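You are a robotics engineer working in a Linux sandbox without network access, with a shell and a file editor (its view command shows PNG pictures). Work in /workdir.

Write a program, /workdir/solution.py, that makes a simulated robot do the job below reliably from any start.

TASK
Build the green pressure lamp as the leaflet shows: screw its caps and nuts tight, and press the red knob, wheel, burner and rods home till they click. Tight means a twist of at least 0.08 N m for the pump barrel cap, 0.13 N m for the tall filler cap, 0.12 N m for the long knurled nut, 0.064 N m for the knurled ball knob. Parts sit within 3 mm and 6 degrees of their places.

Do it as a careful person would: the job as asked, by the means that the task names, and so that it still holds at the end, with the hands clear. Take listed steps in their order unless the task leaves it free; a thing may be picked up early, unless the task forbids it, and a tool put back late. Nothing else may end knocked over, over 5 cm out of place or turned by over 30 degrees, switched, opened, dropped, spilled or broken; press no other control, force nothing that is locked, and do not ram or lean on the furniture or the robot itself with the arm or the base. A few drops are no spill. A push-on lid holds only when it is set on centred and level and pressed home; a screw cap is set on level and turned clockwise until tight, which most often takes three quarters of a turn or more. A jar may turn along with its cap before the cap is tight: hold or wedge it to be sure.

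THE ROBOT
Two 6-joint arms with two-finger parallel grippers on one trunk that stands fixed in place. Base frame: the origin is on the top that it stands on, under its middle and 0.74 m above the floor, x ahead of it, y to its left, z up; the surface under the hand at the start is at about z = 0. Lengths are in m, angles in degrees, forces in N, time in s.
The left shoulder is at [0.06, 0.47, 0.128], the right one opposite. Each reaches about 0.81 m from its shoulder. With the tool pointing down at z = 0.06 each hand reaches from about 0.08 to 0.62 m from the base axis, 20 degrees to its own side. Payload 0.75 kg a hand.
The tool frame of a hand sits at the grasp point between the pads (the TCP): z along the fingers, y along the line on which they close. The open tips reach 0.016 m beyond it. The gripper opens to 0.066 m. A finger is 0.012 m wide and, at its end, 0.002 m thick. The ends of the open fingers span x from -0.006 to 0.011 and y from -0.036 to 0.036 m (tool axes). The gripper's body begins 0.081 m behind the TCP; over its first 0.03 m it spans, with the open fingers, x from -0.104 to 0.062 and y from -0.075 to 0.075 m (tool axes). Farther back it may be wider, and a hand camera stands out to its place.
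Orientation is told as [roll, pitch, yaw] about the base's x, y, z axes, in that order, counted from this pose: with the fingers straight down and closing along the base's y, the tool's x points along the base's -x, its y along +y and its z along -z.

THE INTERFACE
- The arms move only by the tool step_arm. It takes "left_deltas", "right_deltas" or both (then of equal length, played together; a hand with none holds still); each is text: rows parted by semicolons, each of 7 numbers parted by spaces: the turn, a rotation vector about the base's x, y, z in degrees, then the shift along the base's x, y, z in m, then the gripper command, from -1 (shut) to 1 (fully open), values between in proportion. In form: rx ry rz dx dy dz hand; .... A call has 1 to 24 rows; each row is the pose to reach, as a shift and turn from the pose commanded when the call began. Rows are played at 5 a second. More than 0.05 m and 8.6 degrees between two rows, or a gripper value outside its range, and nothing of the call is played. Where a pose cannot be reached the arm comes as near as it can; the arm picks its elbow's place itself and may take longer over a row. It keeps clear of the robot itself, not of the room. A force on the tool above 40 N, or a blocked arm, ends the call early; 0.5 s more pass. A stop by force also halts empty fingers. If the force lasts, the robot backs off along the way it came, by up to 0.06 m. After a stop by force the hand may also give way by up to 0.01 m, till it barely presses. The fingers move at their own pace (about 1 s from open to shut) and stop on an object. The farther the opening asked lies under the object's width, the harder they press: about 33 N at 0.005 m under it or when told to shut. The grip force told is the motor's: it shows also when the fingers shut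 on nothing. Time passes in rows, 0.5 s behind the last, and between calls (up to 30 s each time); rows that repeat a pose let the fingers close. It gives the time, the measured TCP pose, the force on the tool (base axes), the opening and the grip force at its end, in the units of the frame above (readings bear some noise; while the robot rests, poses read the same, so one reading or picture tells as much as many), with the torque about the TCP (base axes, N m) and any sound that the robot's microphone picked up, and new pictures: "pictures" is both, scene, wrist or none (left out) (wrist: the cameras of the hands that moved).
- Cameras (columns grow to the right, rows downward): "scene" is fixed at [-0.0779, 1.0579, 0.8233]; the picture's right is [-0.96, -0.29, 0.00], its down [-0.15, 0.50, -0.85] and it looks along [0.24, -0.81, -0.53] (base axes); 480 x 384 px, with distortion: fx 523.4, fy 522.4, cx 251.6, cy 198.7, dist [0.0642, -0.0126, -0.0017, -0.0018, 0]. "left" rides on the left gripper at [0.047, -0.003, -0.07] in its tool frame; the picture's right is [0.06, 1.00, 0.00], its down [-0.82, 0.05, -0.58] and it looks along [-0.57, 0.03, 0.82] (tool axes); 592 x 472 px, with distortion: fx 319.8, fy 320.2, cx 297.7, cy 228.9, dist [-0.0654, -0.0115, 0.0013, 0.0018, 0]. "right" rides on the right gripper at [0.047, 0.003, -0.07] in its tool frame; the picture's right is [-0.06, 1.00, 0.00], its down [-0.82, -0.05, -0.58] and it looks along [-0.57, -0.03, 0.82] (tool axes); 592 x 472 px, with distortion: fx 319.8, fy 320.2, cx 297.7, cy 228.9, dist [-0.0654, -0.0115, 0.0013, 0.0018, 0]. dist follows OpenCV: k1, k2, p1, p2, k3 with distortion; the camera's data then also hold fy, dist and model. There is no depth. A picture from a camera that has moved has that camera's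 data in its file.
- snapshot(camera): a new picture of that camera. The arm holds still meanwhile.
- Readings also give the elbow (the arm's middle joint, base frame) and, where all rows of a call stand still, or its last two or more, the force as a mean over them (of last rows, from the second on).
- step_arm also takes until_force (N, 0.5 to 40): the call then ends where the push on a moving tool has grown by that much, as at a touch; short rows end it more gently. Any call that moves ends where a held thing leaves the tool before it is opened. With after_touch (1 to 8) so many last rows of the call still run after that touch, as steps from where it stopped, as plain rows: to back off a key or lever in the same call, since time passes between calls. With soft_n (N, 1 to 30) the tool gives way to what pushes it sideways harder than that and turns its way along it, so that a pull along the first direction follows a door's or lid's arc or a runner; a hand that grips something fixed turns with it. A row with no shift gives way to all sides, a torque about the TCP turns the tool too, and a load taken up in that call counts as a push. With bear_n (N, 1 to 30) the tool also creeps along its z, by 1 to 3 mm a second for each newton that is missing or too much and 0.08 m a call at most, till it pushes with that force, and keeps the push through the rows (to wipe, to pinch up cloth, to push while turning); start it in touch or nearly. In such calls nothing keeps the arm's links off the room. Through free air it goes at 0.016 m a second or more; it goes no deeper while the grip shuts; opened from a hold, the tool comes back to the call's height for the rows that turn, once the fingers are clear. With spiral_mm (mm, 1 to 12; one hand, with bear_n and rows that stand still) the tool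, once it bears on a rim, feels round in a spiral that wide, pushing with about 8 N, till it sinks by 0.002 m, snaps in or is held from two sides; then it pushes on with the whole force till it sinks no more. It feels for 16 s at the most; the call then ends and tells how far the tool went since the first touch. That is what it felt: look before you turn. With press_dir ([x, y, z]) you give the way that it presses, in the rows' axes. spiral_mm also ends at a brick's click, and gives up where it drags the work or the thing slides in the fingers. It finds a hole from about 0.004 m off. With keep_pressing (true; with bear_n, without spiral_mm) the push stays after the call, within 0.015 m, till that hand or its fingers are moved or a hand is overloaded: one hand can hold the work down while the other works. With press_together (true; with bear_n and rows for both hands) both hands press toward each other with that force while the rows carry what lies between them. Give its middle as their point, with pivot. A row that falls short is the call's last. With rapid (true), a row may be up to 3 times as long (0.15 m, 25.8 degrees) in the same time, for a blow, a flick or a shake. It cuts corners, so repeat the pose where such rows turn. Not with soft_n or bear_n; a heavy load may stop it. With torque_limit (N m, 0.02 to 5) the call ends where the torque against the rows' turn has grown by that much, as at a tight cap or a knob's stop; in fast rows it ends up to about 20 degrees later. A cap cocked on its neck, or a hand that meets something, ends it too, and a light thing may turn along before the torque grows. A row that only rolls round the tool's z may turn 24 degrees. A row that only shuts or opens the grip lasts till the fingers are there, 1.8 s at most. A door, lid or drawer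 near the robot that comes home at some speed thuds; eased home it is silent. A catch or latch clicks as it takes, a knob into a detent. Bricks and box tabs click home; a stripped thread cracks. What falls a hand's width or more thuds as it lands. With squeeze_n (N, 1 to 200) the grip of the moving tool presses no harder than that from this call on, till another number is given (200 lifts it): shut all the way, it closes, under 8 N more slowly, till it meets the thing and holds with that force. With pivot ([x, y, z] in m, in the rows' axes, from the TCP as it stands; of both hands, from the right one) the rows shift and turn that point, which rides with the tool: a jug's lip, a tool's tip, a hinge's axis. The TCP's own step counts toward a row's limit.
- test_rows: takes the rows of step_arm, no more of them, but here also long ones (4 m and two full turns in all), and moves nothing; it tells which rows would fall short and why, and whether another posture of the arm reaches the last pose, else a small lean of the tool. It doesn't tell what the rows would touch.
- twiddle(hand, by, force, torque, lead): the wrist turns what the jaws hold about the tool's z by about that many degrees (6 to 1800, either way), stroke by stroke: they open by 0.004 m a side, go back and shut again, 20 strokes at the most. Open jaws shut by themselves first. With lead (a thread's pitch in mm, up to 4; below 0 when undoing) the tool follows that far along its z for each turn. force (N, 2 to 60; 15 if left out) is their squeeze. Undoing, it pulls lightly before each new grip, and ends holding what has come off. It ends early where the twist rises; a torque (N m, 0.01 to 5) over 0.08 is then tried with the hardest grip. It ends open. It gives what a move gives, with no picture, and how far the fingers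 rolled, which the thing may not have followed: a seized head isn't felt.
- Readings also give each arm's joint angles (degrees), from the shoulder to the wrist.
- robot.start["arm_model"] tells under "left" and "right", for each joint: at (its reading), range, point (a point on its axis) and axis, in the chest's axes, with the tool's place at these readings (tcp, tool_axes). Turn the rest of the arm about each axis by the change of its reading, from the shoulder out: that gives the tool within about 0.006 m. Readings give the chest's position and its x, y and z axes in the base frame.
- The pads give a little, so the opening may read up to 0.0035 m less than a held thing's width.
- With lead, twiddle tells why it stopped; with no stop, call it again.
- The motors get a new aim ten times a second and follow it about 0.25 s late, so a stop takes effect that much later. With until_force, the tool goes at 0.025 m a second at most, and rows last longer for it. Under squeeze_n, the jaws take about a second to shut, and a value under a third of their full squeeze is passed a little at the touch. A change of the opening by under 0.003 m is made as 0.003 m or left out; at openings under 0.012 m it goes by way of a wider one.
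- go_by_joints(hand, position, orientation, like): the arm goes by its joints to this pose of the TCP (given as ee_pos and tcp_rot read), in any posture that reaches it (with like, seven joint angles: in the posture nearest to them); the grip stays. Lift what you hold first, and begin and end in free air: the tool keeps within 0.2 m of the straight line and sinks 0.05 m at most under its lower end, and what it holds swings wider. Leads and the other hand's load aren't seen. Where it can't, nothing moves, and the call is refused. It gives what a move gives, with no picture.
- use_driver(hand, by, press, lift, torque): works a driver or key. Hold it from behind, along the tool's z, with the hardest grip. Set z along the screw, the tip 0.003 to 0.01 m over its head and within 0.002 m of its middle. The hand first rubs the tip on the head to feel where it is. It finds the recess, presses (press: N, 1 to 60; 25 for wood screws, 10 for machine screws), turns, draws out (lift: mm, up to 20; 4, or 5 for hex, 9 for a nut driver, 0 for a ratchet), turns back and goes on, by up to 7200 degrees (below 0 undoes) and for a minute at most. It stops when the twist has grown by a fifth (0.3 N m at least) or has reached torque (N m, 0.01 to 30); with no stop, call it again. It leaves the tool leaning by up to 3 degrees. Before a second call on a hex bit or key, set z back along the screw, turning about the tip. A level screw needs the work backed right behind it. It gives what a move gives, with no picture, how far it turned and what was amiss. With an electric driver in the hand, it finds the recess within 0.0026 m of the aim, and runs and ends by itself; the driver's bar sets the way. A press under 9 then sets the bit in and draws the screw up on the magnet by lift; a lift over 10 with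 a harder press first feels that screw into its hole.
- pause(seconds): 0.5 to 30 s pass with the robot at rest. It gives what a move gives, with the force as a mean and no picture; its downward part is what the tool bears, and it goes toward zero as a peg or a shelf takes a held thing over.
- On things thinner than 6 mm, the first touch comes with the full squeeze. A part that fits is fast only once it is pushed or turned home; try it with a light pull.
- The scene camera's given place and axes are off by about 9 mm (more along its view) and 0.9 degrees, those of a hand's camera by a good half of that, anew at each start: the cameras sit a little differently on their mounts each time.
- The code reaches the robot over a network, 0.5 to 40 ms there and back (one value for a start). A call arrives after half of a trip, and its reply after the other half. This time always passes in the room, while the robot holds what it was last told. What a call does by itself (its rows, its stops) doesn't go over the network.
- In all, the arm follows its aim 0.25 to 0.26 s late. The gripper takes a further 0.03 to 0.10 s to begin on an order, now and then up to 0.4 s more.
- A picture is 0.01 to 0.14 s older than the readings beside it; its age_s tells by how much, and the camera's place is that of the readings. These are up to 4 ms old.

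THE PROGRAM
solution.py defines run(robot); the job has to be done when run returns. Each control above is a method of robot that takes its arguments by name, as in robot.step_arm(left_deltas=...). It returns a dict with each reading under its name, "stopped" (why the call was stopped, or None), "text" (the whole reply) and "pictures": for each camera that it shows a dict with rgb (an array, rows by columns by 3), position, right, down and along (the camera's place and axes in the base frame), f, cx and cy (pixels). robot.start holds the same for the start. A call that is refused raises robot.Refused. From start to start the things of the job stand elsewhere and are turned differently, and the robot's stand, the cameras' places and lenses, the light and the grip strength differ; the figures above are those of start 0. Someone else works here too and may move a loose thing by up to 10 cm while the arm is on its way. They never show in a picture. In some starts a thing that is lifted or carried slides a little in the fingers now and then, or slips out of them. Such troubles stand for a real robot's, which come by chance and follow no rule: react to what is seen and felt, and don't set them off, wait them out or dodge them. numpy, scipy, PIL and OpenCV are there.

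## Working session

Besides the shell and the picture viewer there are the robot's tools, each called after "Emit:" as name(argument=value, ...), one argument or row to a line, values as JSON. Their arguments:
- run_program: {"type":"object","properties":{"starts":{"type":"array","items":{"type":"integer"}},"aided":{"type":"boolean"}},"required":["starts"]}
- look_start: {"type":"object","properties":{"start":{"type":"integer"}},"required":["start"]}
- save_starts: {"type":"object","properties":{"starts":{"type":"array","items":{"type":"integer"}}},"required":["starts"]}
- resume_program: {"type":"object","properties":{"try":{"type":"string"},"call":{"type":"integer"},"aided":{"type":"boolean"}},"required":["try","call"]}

Start 0 reads:
clock: 0.0
left_ee_pos: [0.3502, 0.0558, 0.2514]
left_tcp_rot: [0.6, 0.4, -0.1]
left_force: [1.7, -1.0, 1.4]
left_moment: [0.02, 0.02, 0.0]
left_opening: 0.0659
left_grip_force: 0.1
left_joint angles: [55.0, 40.3, 0.0, 23.4, 0.0, 117.0, 54.9]
left_elbow: [0.1971, 0.274, 0.3179]
right_ee_pos: [0.2727, -0.2263, 0.3317]
right_tcp_rot: [-0.5, 0.4, 0.1]
right_force: [0.7, 0.0, 0.9]
right_moment: [-0.03, 0.0, 0.01]
right_opening: 0.0659
right_grip_force: 0.0
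right_joint angles: [48.9, -3.2, 0.0, 73.7, 0.0, 110.2, 48.8]
right_elbow: [0.088, -0.4383, 0.4309]
chest position: [0.0, 0.0001, 0.128]
chest axes: [[1.0, 0.0, 0.0], [0.0, 1.0, 0.0], [0.0, 0.0, 1.0]]
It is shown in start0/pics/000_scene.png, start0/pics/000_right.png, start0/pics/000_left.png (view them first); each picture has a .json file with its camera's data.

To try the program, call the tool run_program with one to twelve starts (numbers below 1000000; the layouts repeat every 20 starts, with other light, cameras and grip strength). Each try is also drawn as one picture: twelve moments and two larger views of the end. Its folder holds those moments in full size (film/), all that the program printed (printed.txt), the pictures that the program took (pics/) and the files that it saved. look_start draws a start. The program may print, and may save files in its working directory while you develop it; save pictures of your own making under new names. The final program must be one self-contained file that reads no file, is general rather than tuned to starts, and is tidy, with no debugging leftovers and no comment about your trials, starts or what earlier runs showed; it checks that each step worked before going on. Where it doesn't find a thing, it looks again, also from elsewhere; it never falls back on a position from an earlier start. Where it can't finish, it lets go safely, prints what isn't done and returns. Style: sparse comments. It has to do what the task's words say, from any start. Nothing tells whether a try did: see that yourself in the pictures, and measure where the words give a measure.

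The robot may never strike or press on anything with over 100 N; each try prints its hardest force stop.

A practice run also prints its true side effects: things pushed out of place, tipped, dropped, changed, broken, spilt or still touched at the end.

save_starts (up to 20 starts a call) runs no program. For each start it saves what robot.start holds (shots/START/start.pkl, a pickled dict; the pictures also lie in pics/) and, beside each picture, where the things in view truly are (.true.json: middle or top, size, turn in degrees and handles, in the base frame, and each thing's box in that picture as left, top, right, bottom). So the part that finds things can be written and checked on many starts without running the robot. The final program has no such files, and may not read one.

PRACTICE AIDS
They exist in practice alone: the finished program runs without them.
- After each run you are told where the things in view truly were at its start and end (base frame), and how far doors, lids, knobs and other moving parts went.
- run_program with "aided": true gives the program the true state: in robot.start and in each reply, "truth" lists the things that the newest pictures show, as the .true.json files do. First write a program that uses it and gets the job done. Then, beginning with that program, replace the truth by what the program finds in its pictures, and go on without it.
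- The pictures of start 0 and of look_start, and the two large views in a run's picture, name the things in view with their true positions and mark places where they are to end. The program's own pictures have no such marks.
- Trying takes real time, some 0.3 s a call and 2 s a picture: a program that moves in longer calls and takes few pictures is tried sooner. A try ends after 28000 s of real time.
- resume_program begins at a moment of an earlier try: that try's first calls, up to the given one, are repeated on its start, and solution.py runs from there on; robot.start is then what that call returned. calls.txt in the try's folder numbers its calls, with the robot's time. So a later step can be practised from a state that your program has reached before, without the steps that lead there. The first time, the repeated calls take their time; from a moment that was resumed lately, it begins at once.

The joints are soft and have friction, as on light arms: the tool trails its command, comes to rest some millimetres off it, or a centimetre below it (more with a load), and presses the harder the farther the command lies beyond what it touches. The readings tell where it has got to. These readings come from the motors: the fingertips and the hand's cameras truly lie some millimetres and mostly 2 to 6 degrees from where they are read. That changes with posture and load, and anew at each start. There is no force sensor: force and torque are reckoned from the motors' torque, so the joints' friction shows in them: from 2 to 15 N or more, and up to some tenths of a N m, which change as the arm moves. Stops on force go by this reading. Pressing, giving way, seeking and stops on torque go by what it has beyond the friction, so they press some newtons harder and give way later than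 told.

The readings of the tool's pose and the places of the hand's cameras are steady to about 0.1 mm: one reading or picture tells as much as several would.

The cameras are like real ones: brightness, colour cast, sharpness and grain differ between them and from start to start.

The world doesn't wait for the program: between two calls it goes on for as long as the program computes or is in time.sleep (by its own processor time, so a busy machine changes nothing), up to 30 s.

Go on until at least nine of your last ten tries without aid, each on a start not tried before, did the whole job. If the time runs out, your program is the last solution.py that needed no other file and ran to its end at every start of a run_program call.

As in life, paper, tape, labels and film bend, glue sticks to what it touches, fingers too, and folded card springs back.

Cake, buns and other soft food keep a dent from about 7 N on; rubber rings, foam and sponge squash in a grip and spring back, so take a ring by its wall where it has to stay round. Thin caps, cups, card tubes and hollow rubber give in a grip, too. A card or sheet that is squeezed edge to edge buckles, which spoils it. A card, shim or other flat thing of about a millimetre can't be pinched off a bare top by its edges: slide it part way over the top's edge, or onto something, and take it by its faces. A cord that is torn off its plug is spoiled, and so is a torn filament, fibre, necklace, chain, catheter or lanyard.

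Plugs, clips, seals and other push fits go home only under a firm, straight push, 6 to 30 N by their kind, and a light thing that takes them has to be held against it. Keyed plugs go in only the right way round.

```bash
cd /workdir; ls -laR . | head -50; cat start0/pics/*.json; nproc; free -g; python3 -V
```

```text
.:
total 16
drwxr-xr-x  4 agent agent 4096 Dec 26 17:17 .
drwxr-xr-x 22 root  root  4096 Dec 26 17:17 ..
drwxr-xr-x  2 agent agent 4096 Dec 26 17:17 pics
drwxr-xr-x  3 agent agent 4096 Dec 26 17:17 start0

./pics:
total 8
drwxr-xr-x 2 agent agent 4096 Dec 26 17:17 .
drwxr-xr-x 4 agent agent 4096 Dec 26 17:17 ..

./start0:
total 12
drwxr-xr-x 3 agent agent 4096 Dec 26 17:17 .
drwxr-xr-x 4 agent agent 4096 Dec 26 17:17 ..
drwxr-xr-x 2 agent agent 4096 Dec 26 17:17 pics

./start0/pics:
total 1180
drwxr-xr-x 2 agent agent   4096 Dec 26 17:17 .
drwxr-xr-x 3 agent agent   4096 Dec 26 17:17 ..
-rw-r--r-- 1 agent agent    276 Jan  1  1970 000_left.json
-rw-r--r-- 1 agent agent 431392 Jan  1  1970 000_left.png
-rw-r--r-- 1 agent agent    279 Jan  1  1970 000_right.json
-rw-r--r-- 1 agent agent 441146 Jan  1  1970 000_right.png
-rw-r--r-- 1 agent agent    280 Jan  1  1970 000_scene.json
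-rw-r--r-- 1 agent agent 309119 Jan  1  1970 000_scene.png
{"position": [0.304, 0.0526, 0.3216], "right": [-0.0586, 0.9983, 0.0114], "down": [0.8197, 0.0415, 0.5712], "along": [0.5697, 0.0429, -0.8207], "f": 319.8, "cx": 297.7, "cy": 228.9, "fy": 320.2, "dist": [-0.0654, -0.0115, 0.0013, 0.0018, 0], "model": "radial", "age_s": 0.039}{"position": [0.2256, -0.2227, 0.4021], "right": [0.058, 0.9982, -0.0079], "down": [0.8201, -0.0431, 0.5706], "along": [0.5692, -0.0395, -0.8212], "f": 319.8, "cx": 297.7, "cy": 228.9, "fy": 320.2, "dist": [-0.0654, -0.0115, 0.0013, 0.0018, 0], "model": "radial", "age_s": 0.024}{"position": [-0.0779, 1.0579, 0.8233], "right": [-0.9577, -0.2879, 0.0], "down": [-0.1517, 0.5046, -0.8499], "along": [0.2447, -0.8139, -0.5269], "f": 523.4, "cx": 251.6, "cy": 198.7, "fy": 522.4, "dist": [0.0642, -0.0126, -0.0017, -0.0018, 0], "model": "radial", "age_s": 0.054}2
               total        used        free      shared  buff/cache   available
Mem:               3           0           3           0           0           3
Swap:              0           0           0
Python 3.13.15
```

View /workdir/start0/pics/000_scene.png

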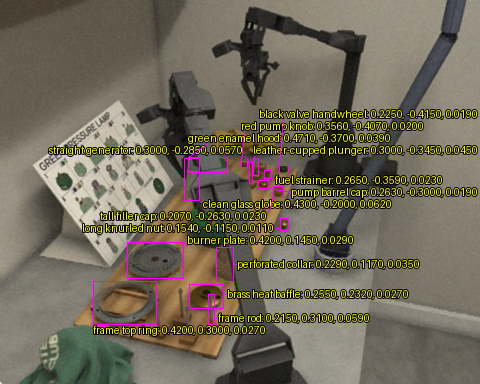

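View /workdir/start0/pics/000_left.png

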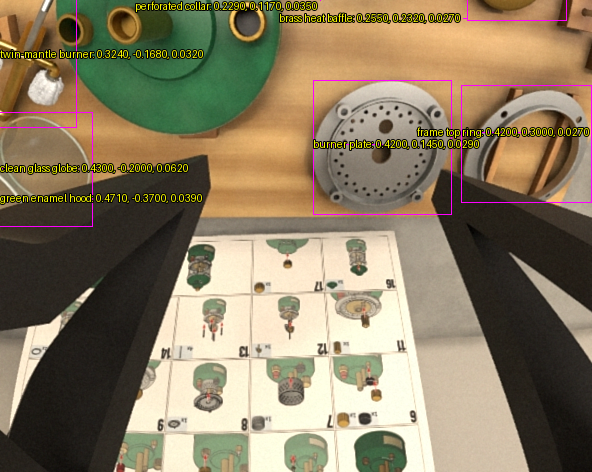

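View /workdir/start0/pics/000_right.png

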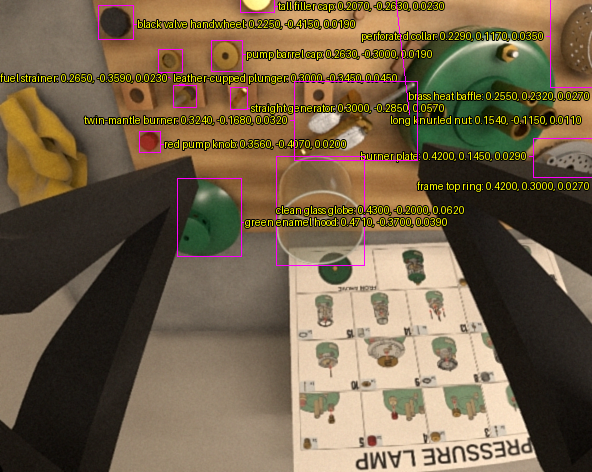

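Emit:
save_starts(
  starts=[0,1,2,3,4,5,6,7,8,9,10,11,12,13,14,15,16,17,18,19],
)

```text
shots/0: start.pkl, pics/000_scene.true.json, pics/000_right.true.json, pics/000_left.true.json
shots/1: start.pkl, pics/000_scene.true.json, pics/000_right.true.json, pics/000_left.true.json
shots/2: start.pkl, pics/000_scene.true.json, pics/000_right.true.json, pics/000_left.true.json
shots/3: start.pkl, pics/000_scene.true.json, pics/000_right.true.json, pics/000_left.true.json
shots/4: start.pkl, pics/000_scene.true.json, pics/000_right.true.json, pics/000_left.true.json
shots/5: start.pkl, pics/000_scene.true.json, pics/000_right.true.json, pics/000_left.true.json
shots/6: start.pkl, pics/000_scene.true.json, pics/000_right.true.json, pics/000_left.true.json
shots/7: start.pkl, pics/000_scene.true.json, pics/000_right.true.json, pics/000_left.true.json
shots/8: start.pkl, pics/000_scene.true.json, pics/000_right.true.json, pics/000_left.true.json
shots/9: start.pkl, pics/000_scene.true.json, pics/000_right.true.json, pics/000_left.true.json
shots/10: start.pkl, pics/000_scene.true.json, pics/000_right.true.json, pics/000_left.true.json
shots/11: start.pkl, pics/000_scene.true.json, pics/000_right.true.json, pics/000_left.true.json
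shots/12: start.pkl, pics/000_scene.true.json, pics/000_right.true.json, pics/000_left.true.json
shots/13: start.pkl, pics/000_scene.true.json, pics/000_right.true.json, pics/000_left.true.json
shots/14: start.pkl, pics/000_scene.true.json, pics/000_right.true.json, pics/000_left.true.json
shots/15: start.pkl, pics/000_scene.true.json, pics/000_right.true.json, pics/000_left.true.json
shots/16: start.pkl, pics/000_scene.true.json, pics/000_right.true.json, pics/000_left.true.json
shots/17: start.pkl, pics/000_scene.true.json, pics/000_right.true.json, pics/000_left.true.json
shots/18: start.pkl, pics/000_scene.true.json, pics/000_right.true.json, pics/000_left.true.json
shots/19: start.pkl, pics/000_scene.true.json, pics/000_right.true.json, pics/000_left.true.json
```

```bash
cd /workdir; ls shots/0 shots/0/pics; cat shots/0/pics/000_scene.true.json; echo; cat shots/0/pics/000_right.true.json; echo; cat shots/0/pics/000_left.true.json; python3 -c "
import pickle
d=pickle.load(open('shots/0/start.pkl','rb'))
for k,v in d.items():
    if k=='pictures':
        for c,p in v.items(): print(c,{a:(b.shape if hasattr(b,'shape') else b) for a,b in p.items()})
    else: print(k,repr(v))
"; pip list 2>/dev/null; which gcc g++ cc clang
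```

```text
shots/0:
pics
start.pkl

shots/0/pics:
000_left.json
000_left.png
000_left.true.json
000_right.json
000_right.png
000_right.true.json
000_scene.json
000_scene.png
000_scene.true.json
{"time_s": 0.0, "things": [{"name": "leather-cupped plunger", "centre": [0.3, -0.345, 0.045], "size": [0.015, 0.015, 0.066], "yaw": -90.0, "tilt": 0, "foot_top_z": [0.012, 0.078], "box": [253, 158, 258, 175]}, {"name": "fuel strainer", "centre": [0.265, -0.359, 0.023], "size": [0.021, 0.021, 0.021], "yaw": 176.0, "tilt": 0, "foot_top_z": [0.012, 0.033], "box": [264, 170, 271, 178]}, {"name": "perforated collar", "centre": [0.229, 0.117, 0.035], "size": [0.081, 0.081, 0.046], "yaw": 16.0, "tilt": 0, "foot_top_z": [0.012, 0.058], "box": [216, 247, 233, 281]}, {"name": "burner plate", "centre": [0.42, 0.145, 0.029], "size": [0.134, 0.134, 0.013], "yaw": -90.0, "tilt": 0, "foot_top_z": [0.022, 0.035], "box": [127, 242, 183, 278]}, {"name": "brass heat baffle", "centre": [0.255, 0.232, 0.027], "size": [0.074, 0.074, 0.01], "yaw": -90.0, "tilt": 0, "foot_top_z": [0.022, 0.033], "box": [189, 284, 223, 308]}, {"name": "straight generator", "centre": [0.3, -0.285, 0.057], "size": [0.01, 0.01, 0.082], "yaw": -90.0, "tilt": 0, "foot_top_z": [0.016, 0.098], "box": [249, 162, 252, 183]}, {"name": "clean glass globe", "centre": [0.43, -0.2, 0.062], "size": [0.098, 0.098, 0.1], "yaw": -90.0, "tilt": 0, "foot_top_z": [0.012, 0.112], "box": [184, 158, 199, 200]}, {"name": "frame top ring", "centre": [0.42, 0.3, 0.027], "size": [0.134, 0.134, 0.01], "yaw": -90.0, "tilt": 0, "foot_top_z": [0.022, 0.032], "box": [93, 281, 156, 324]}, {"name": "green enamel hood", "centre": [0.471, -0.37, 0.039], "size": [0.131, 0.131, 0.053], "yaw": 122.0, "tilt": 0, "foot_top_z": [0.012, 0.065], "box": [188, 157,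 227, 172]}, {"name": "pump barrel cap", "centre": [0.263, -0.3, 0.019], "size": [0.029, 0.029, 0.014], "yaw": 107.0, "tilt": 0, "foot_top_z": [0.012, 0.026], "box": [258, 180, 268, 188]}, {"name": "red pump knob", "centre": [0.356, -0.407, 0.02], "size": [0.021, 0.021, 0.015], "yaw": 177.0, "tilt": 0, "foot_top_z": [0.012, 0.027], "box": [241, 161, 247, 167]}, {"name": "tall filler cap", "centre": [0.207, -0.263, 0.023], "size": [0.031, 0.031, 0.021], "yaw": -112.0, "tilt": 0, "foot_top_z": [0.012, 0.033], "box": [273, 186, 283, 197]}, {"name": "black valve handwheel", "centre": [0.225, -0.415, 0.019], "size": [0.03, 0.03, 0.013], "yaw": -90.0, "tilt": 0, "foot_top_z": [0.012, 0.025], "box": [279, 165, 288, 173]}, {"name": "long knurled nut", "centre": [0.154, -0.115, 0.011], "size": [0.021, 0.021, 0.03], "yaw": -84.0, "tilt": 90, "foot_top_z": [0.0, 0.021], "box": [280, 218, 288, 230]}, {"name": "twin-mantle burner", "centre": [0.324, -0.168, 0.032], "size": [0.075, 0.046, 0.158], "yaw": -130.0, "tilt": 71, "foot_top_z": [-0.031, 0.094]}, {"name": "frame rod", "centre": [0.215, 0.31, 0.059], "size": [0.01, 0.01, 0.094], "yaw": -90.0, "tilt": 0, "foot_top_z": [0.012, 0.106], "box": [208, 294, 214, 324]}]}
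{"time_s": 0.0, "things": [{"name": "leather-cupped plunger", "centre": [0.3, -0.345, 0.045], "size": [0.015, 0.015, 0.066], "yaw": -90.0, "tilt": 0, "foot_top_z": [0.012, 0.078], "box": [173, 85, 196, 107]}, {"name": "fuel strainer", "centre": [0.265, -0.359, 0.023], "size": [0.021, 0.021, 0.021], "yaw": 176.0, "tilt": 0, "foot_top_z": [0.012, 0.033], "box": [158, 49, 182, 72]}, {"name": "perforated collar", "centre": [0.229, 0.117, 0.035], "size": [0.081, 0.081, 0.046], "yaw": 16.0, "tilt": 0, "foot_top_z": [0.012, 0.058], "box": [550, -13, 638, 87]}, {"name": "burner plate", "centre": [0.42, 0.145, 0.029], "size": [0.134, 0.134, 0.013], "yaw": -90.0, "tilt": 0, "foot_top_z": [0.022, 0.035], "box": [533, 138, 610, 177]}, {"name": "brass heat baffle", "centre": [0.255, 0.232, 0.027], "size": [0.074, 0.074, 0.01], "yaw": -90.0, "tilt": 0, "foot_top_z": [0.022, 0.033], "box": [629, 67, 640, 100]}, {"name": "straight generator", "centre": [0.3, -0.285, 0.057], "size": [0.01, 0.01, 0.082], "yaw": -90.0, "tilt": 0, "foot_top_z": [0.016, 0.098], "box": [230, 87, 247, 109]}, {"name": "clean glass globe", "centre": [0.43, -0.2, 0.062], "size": [0.098, 0.098, 0.1], "yaw": -90.0, "tilt": 0, "foot_top_z": [0.012, 0.112], "box": [276, 156, 364, 265]}, {"name": "frame top ring", "centre": [0.42, 0.3, 0.027], "size": [0.134, 0.134, 0.01], "yaw": -90.0, "tilt": 0, "foot_top_z": [0.022, 0.032], "box": [614, 147, 649, 184]}, {"name": "green enamel hood", "centre": [0.471, -0.37, 0.039], "size": [0.131, 0.131, 0.053], "yaw": 122.0, "tilt": 0, "foot_top_z": [0.012, 0.065], "box": [177, 178, 241, 256]}, {"name": "pump barrel cap", "centre": [0.263, -0.3, 0.019], "size": [0.029, 0.029, 0.014], "yaw": 107.0, "tilt": 0, "foot_top_z": [0.012, 0.026], "box": [211, 40, 242, 71]}, {"name": "red pump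 knob", "centre": [0.356, -0.407, 0.02], "size": [0.021, 0.021, 0.015], "yaw": 177.0, "tilt": 0, "foot_top_z": [0.012, 0.027], "box": [139, 131, 160, 152]}, {"name": "tall filler cap", "centre": [0.207, -0.263, 0.023], "size": [0.031, 0.031, 0.021], "yaw": -112.0, "tilt": 0, "foot_top_z": [0.012, 0.033], "box": [240, -25, 274, 12]}, {"name": "black valve handwheel", "centre": [0.225, -0.415, 0.019], "size": [0.03, 0.03, 0.013], "yaw": -90.0, "tilt": 0, "foot_top_z": [0.012, 0.025], "box": [98, 5, 133, 39]}, {"name": "long knurled nut", "centre": [0.154, -0.115, 0.011], "size": [0.021, 0.021, 0.03], "yaw": -84.0, "tilt": 90, "foot_top_z": [0.0, 0.021], "box": [390, -66, 429, -47]}, {"name": "twin-mantle burner", "centre": [0.324, -0.168, 0.032], "size": [0.075, 0.046, 0.158], "yaw": -130.0, "tilt": 71, "foot_top_z": [-0.031, 0.094], "box": [294, 81, 417, 160]}, {"name": "frame rod", "centre": [0.215, 0.31, 0.059], "size": [0.01, 0.01, 0.094], "yaw": -90.0, "tilt": 0, "foot_top_z": [0.012, 0.106]}]}
{"time_s": 0.0, "things": [{"name": "leather-cupped plunger", "centre": [0.3, -0.345, 0.045], "size": [0.015, 0.015, 0.066], "yaw": -90.0, "tilt": 0, "foot_top_z": [0.012, 0.078]}, {"name": "fuel strainer", "centre": [0.265, -0.359, 0.023], "size": [0.021, 0.021, 0.021], "yaw": 176.0, "tilt": 0, "foot_top_z": [0.012, 0.033]}, {"name": "perforated collar", "centre": [0.229, 0.117, 0.035], "size": [0.081, 0.081, 0.046], "yaw": 16.0, "tilt": 0, "foot_top_z": [0.012, 0.058], "box": [324, -69, 436, -29]}, {"name": "burner plate", "centre": [0.42, 0.145, 0.029], "size": [0.134, 0.134, 0.013], "yaw": -90.0, "tilt": 0, "foot_top_z": [0.022, 0.035], "box": [313, 80, 451, 214]}, {"name": "brass heat baffle", "centre": [0.255, 0.232, 0.027], "size": [0.074, 0.074, 0.01], "yaw": -90.0, "tilt":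 0, "foot_top_z": [0.022, 0.033], "box": [467, -59, 566, 20]}, {"name": "straight generator", "centre": [0.3, -0.285, 0.057], "size": [0.01, 0.01, 0.082], "yaw": -90.0, "tilt": 0, "foot_top_z": [0.016, 0.098]}, {"name": "clean glass globe", "centre": [0.43, -0.2, 0.062], "size": [0.098, 0.098, 0.1], "yaw": -90.0, "tilt": 0, "foot_top_z": [0.012, 0.112], "box": [-49, 112, 92, 226]}, {"name": "frame top ring", "centre": [0.42, 0.3, 0.027], "size": [0.134, 0.134, 0.01], "yaw": -90.0, "tilt": 0, "foot_top_z": [0.022, 0.032], "box": [461, 85, 591, 202]}, {"name": "green enamel hood", "centre": [0.471, -0.37, 0.039], "size": [0.131, 0.131, 0.053], "yaw": 122.0, "tilt": 0, "foot_top_z": [0.012, 0.065], "box": [-49, 170, -18, 226]}, {"name": "pump barrel cap", "centre": [0.263, -0.3, 0.019], "size": [0.029, 0.029, 0.014], "yaw": 107.0, "tilt": 0, "foot_top_z": [0.012, 0.026]}, {"name": "red pump knob", "centre": [0.356, -0.407, 0.02], "size": [0.021, 0.021, 0.015], "yaw": 177.0, "tilt": 0, "foot_top_z": [0.012, 0.027]}, {"name": "tall filler cap", "centre": [0.207, -0.263, 0.023], "size": [0.031, 0.031, 0.021], "yaw": -112.0, "tilt": 0, "foot_top_z": [0.012, 0.033]}, {"name": "black valve handwheel", "centre": [0.225, -0.415, 0.019], "size": [0.03, 0.03, 0.013], "yaw": -90.0, "tilt": 0, "foot_top_z": [0.012, 0.025]}, {"name": "long knurled nut", "centre": [0.154, -0.115, 0.011], "size": [0.021, 0.021, 0.03], "yaw": -84.0, "tilt": 90, "foot_top_z": [0.0, 0.021]}, {"name": "twin-mantle burner", "centre": [0.324, -0.168, 0.032], "size": [0.075, 0.046, 0.158], "yaw": -130.0, "tilt": 71, "foot_top_z": [-0.031, 0.094], "box": [-37, -13, 76, 127]}, {"name": "frame rod", "centre": [0.215, 0.31, 0.059], "size": [0.01, 0.01, 0.094], "yaw": -90.0, "tilt": 0, "foot_top_z": [0.012, 0.106]}]}stopped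 None
text 'clock: 0.0\nleft_ee_pos: [0.3502, 0.0558, 0.2514]\nleft_tcp_rot: [0.6, 0.4, -0.1]\nleft_force: [1.7, -1.0, 1.4]\nleft_moment: [0.02, 0.02, 0.0]\nleft_opening: 0.0659\nleft_grip_force: 0.1\nleft_joint angles: [55.0, 40.3, 0.0, 23.4, 0.0, 117.0, 54.9]\nleft_elbow: [0.1971, 0.274, 0.3179]\nright_ee_pos: [0.2727, -0.2263, 0.3317]\nright_tcp_rot: [-0.5, 0.4, 0.1]\nright_force: [0.7, 0.0, 0.9]\nright_moment: [-0.03, 0.0, 0.01]\nright_opening: 0.0659\nright_grip_force: 0.0\nright_joint angles: [48.9, -3.2, 0.0, 73.7, 0.0, 110.2, 48.8]\nright_elbow: [0.088, -0.4383, 0.4309]\nchest position: [0.0, 0.0001, 0.128]\nchest axes: [[1.0, 0.0, 0.0], [0.0, 1.0, 0.0], [0.0, 0.0, 1.0]]'
clock 0.0
left_ee_pos [0.3502, 0.0558, 0.2514]
left_tcp_rot [0.6, 0.4, -0.1]
left_force [1.7, -1.0, 1.4]
left_moment [0.02, 0.02, 0.0]
left_opening 0.0659
left_grip_force 0.1
left_joint angles [55.0, 40.3, 0.0, 23.4, 0.0, 117.0, 54.9]
left_elbow [0.1971, 0.274, 0.3179]
right_ee_pos [0.2727, -0.2263, 0.3317]
right_tcp_rot [-0.5, 0.4, 0.1]
right_force [0.7, 0.0, 0.9]
right_moment [-0.03, 0.0, 0.01]
right_opening 0.0659
right_grip_force 0.0
right_joint angles [48.9, -3.2, 0.0, 73.7, 0.0, 110.2, 48.8]
right_elbow [0.088, -0.4383, 0.4309]
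chest position [0.0, 0.0001, 0.128]
chest axes [[1.0, 0.0, 0.0], [0.0, 1.0, 0.0], [0.0, 0.0, 1.0]]
scene {'position': (3,), 'right': (3,), 'down': (3,), 'along': (3,), 'f': 523.4, 'cx': 251.6, 'cy': 198.7, 'fy': 522.4, 'dist': (5,), 'model': 'radial', 'age_s': 0.054, 'rgb': (384, 480, 3)}
right {'position': (3,), 'right': (3,), 'down': (3,), 'along': (3,), 'f': 319.8, 'cx': 297.7, 'cy': 228.9, 'fy': 320.2, 'dist': (5,), 'model': 'radial', 'age_s': 0.024, 'rgb': (472, 592, 3)}
left {'position': (3,), 'right': (3,), 'down': (3,), 'along': (3,), 'f': 319.8, 'cx': 297.7, 'cy': 228.9, 'fy': 320.2, 'dist': (5,), 'model': 'radial', 'age_s': 0.039, 'rgb': (472, 592, 3)}
arm_model {'left': {'at': [55.01, 40.29, 0.0, 23.44, -0.02, 117.0, 54.86], 'range': [[-175.0, 175.0], [-104.0, 70.0], [0.0, 0.0], [2.0, 178.0], [-175.0, 175.0], [-105.0, 126.0], [-175.0, 175.0]], 'point': [[0.06, 0.47, -0.048], [0.06, 0.47, 0.0], [0.06, 0.47, 0.0], [0.1973, 0.2738, 0.1904], [0.3001, 0.1269, 0.2789], [0.3516, 0.0534, 0.3231], [0.3508, 0.0546, 0.2184]], 'axis': [[0.0, 0.0, -1.0], [0.8193, 0.5734, 0.0], [0.0, 0.0, 0.0], [0.8193, 0.5734, 0.0], [-0.5142, 0.7347, -0.4425], [0.8192, 0.5736, 0.0004], [0.007, -0.0107, 0.9999]], 'slides': [False, False, False, False, False, False, False], 'tcp': [0.3502, 0.0556, 0.1234], 'tool_axes': [[-1.0, 0.0016, 0.0062], [0.0017, 0.9999, 0.0107], [-0.0062, 0.0107, -0.9999]]}, 'right': {'at': [48.89, -3.19, 0.0, 73.66, 0.01, 110.15, 48.79], 'range': [[-175.0, 175.0], [-104.0, 70.0], [0.0, 0.0], [2.0, 178.0], [-175.0, 175.0], [-105.0, 126.0], [-175.0, 175.0]], 'point': [[0.06, -0.47, -0.048], [0.06, -0.47, 0.0], [0.06, -0.47, 0.0], [0.0881, -0.4378, 0.3029], [0.212, -0.2958, 0.3698], [0.274, -0.2247, 0.4032], [0.2732, -0.2256, 0.2985]], 'axis': [[0.0, 0.0, 1.0], [-0.7535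, 0.6575, 0.0], [0.0, 0.0, 0.0], [-0.7535, 0.6575, 0.0], [0.6196, 0.7101, 0.3344], [-0.7535, 0.6574, 0.0002], [-0.0072, -0.008, -0.9999]], 'slides': [False, False, False, False, False, False, False], 'tcp': [0.2726, -0.2264, 0.2035], 'tool_axes': [[-1.0, -0.0011, 0.0065], [-0.0012, 1.0, -0.008], [-0.0065, -0.008, -0.9999]]}}which: no gcc in (/usr/local/sbin:/usr/local/bin:/usr/sbin:/usr/bin:/sbin:/bin)
which: no g++ in (/usr/local/sbin:/usr/local/bin:/usr/sbin:/usr/bin:/sbin:/bin)
which: no cc in (/usr/local/sbin:/usr/local/bin:/usr/sbin:/usr/bin:/sbin:/bin)
which: no clang in (/usr/local/sbin:/usr/local/bin:/usr/sbin:/usr/bin:/sbin:/bin)
```

```bash
cd /workdir; python3 -c "
import pickle, numpy as np, cv2, scipy, PIL
print(np.__version__, cv2.__version__, scipy.__version__, PIL.__version__)
for s in (0,1,2,3):
    d=pickle.load(open(f'shots/{s}/start.pkl','rb'))
    ims=[d['pictures'][c]['rgb'] for c in ('scene','left','right')]
    ims[0]=cv2.resize(ims[0],(590,472),interpolation=cv2.INTER_CUBIC)
    row=np.hstack(ims)
    cv2.imwrite(f'/tmp/s{s}.png',row[:,:,::-1])
a=np.vstack([cv2.imread(f'/tmp/s{s}.png') for s in (0,1,2)])
cv2.imwrite('/tmp/a.png',a)
d=pickle.load(open(f'shots/0/start.pkl','rb'))
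cv2.imwrite('/tmp/b.png',cv2.resize(d['pictures']['scene']['rgb'][:,:,::-1],None,fx=3,fy=3,interpolation=cv2.INTER_CUBIC))
"; python3 -c "
import pkgutil
print([m.name for m in pkgutil.iter_modules() if 'site-packages' in str(m.module_finder)])"
```

```text
2.3.5 4.12.0 1.16.1 12.3.0
['OpenGL', 'PIL', 'absl', 'etils', 'fsspec', 'glfw', 'importlib_resources', 'mujoco', 'numpy', 'scipy', 'typing_extensions', 'zipp']
```

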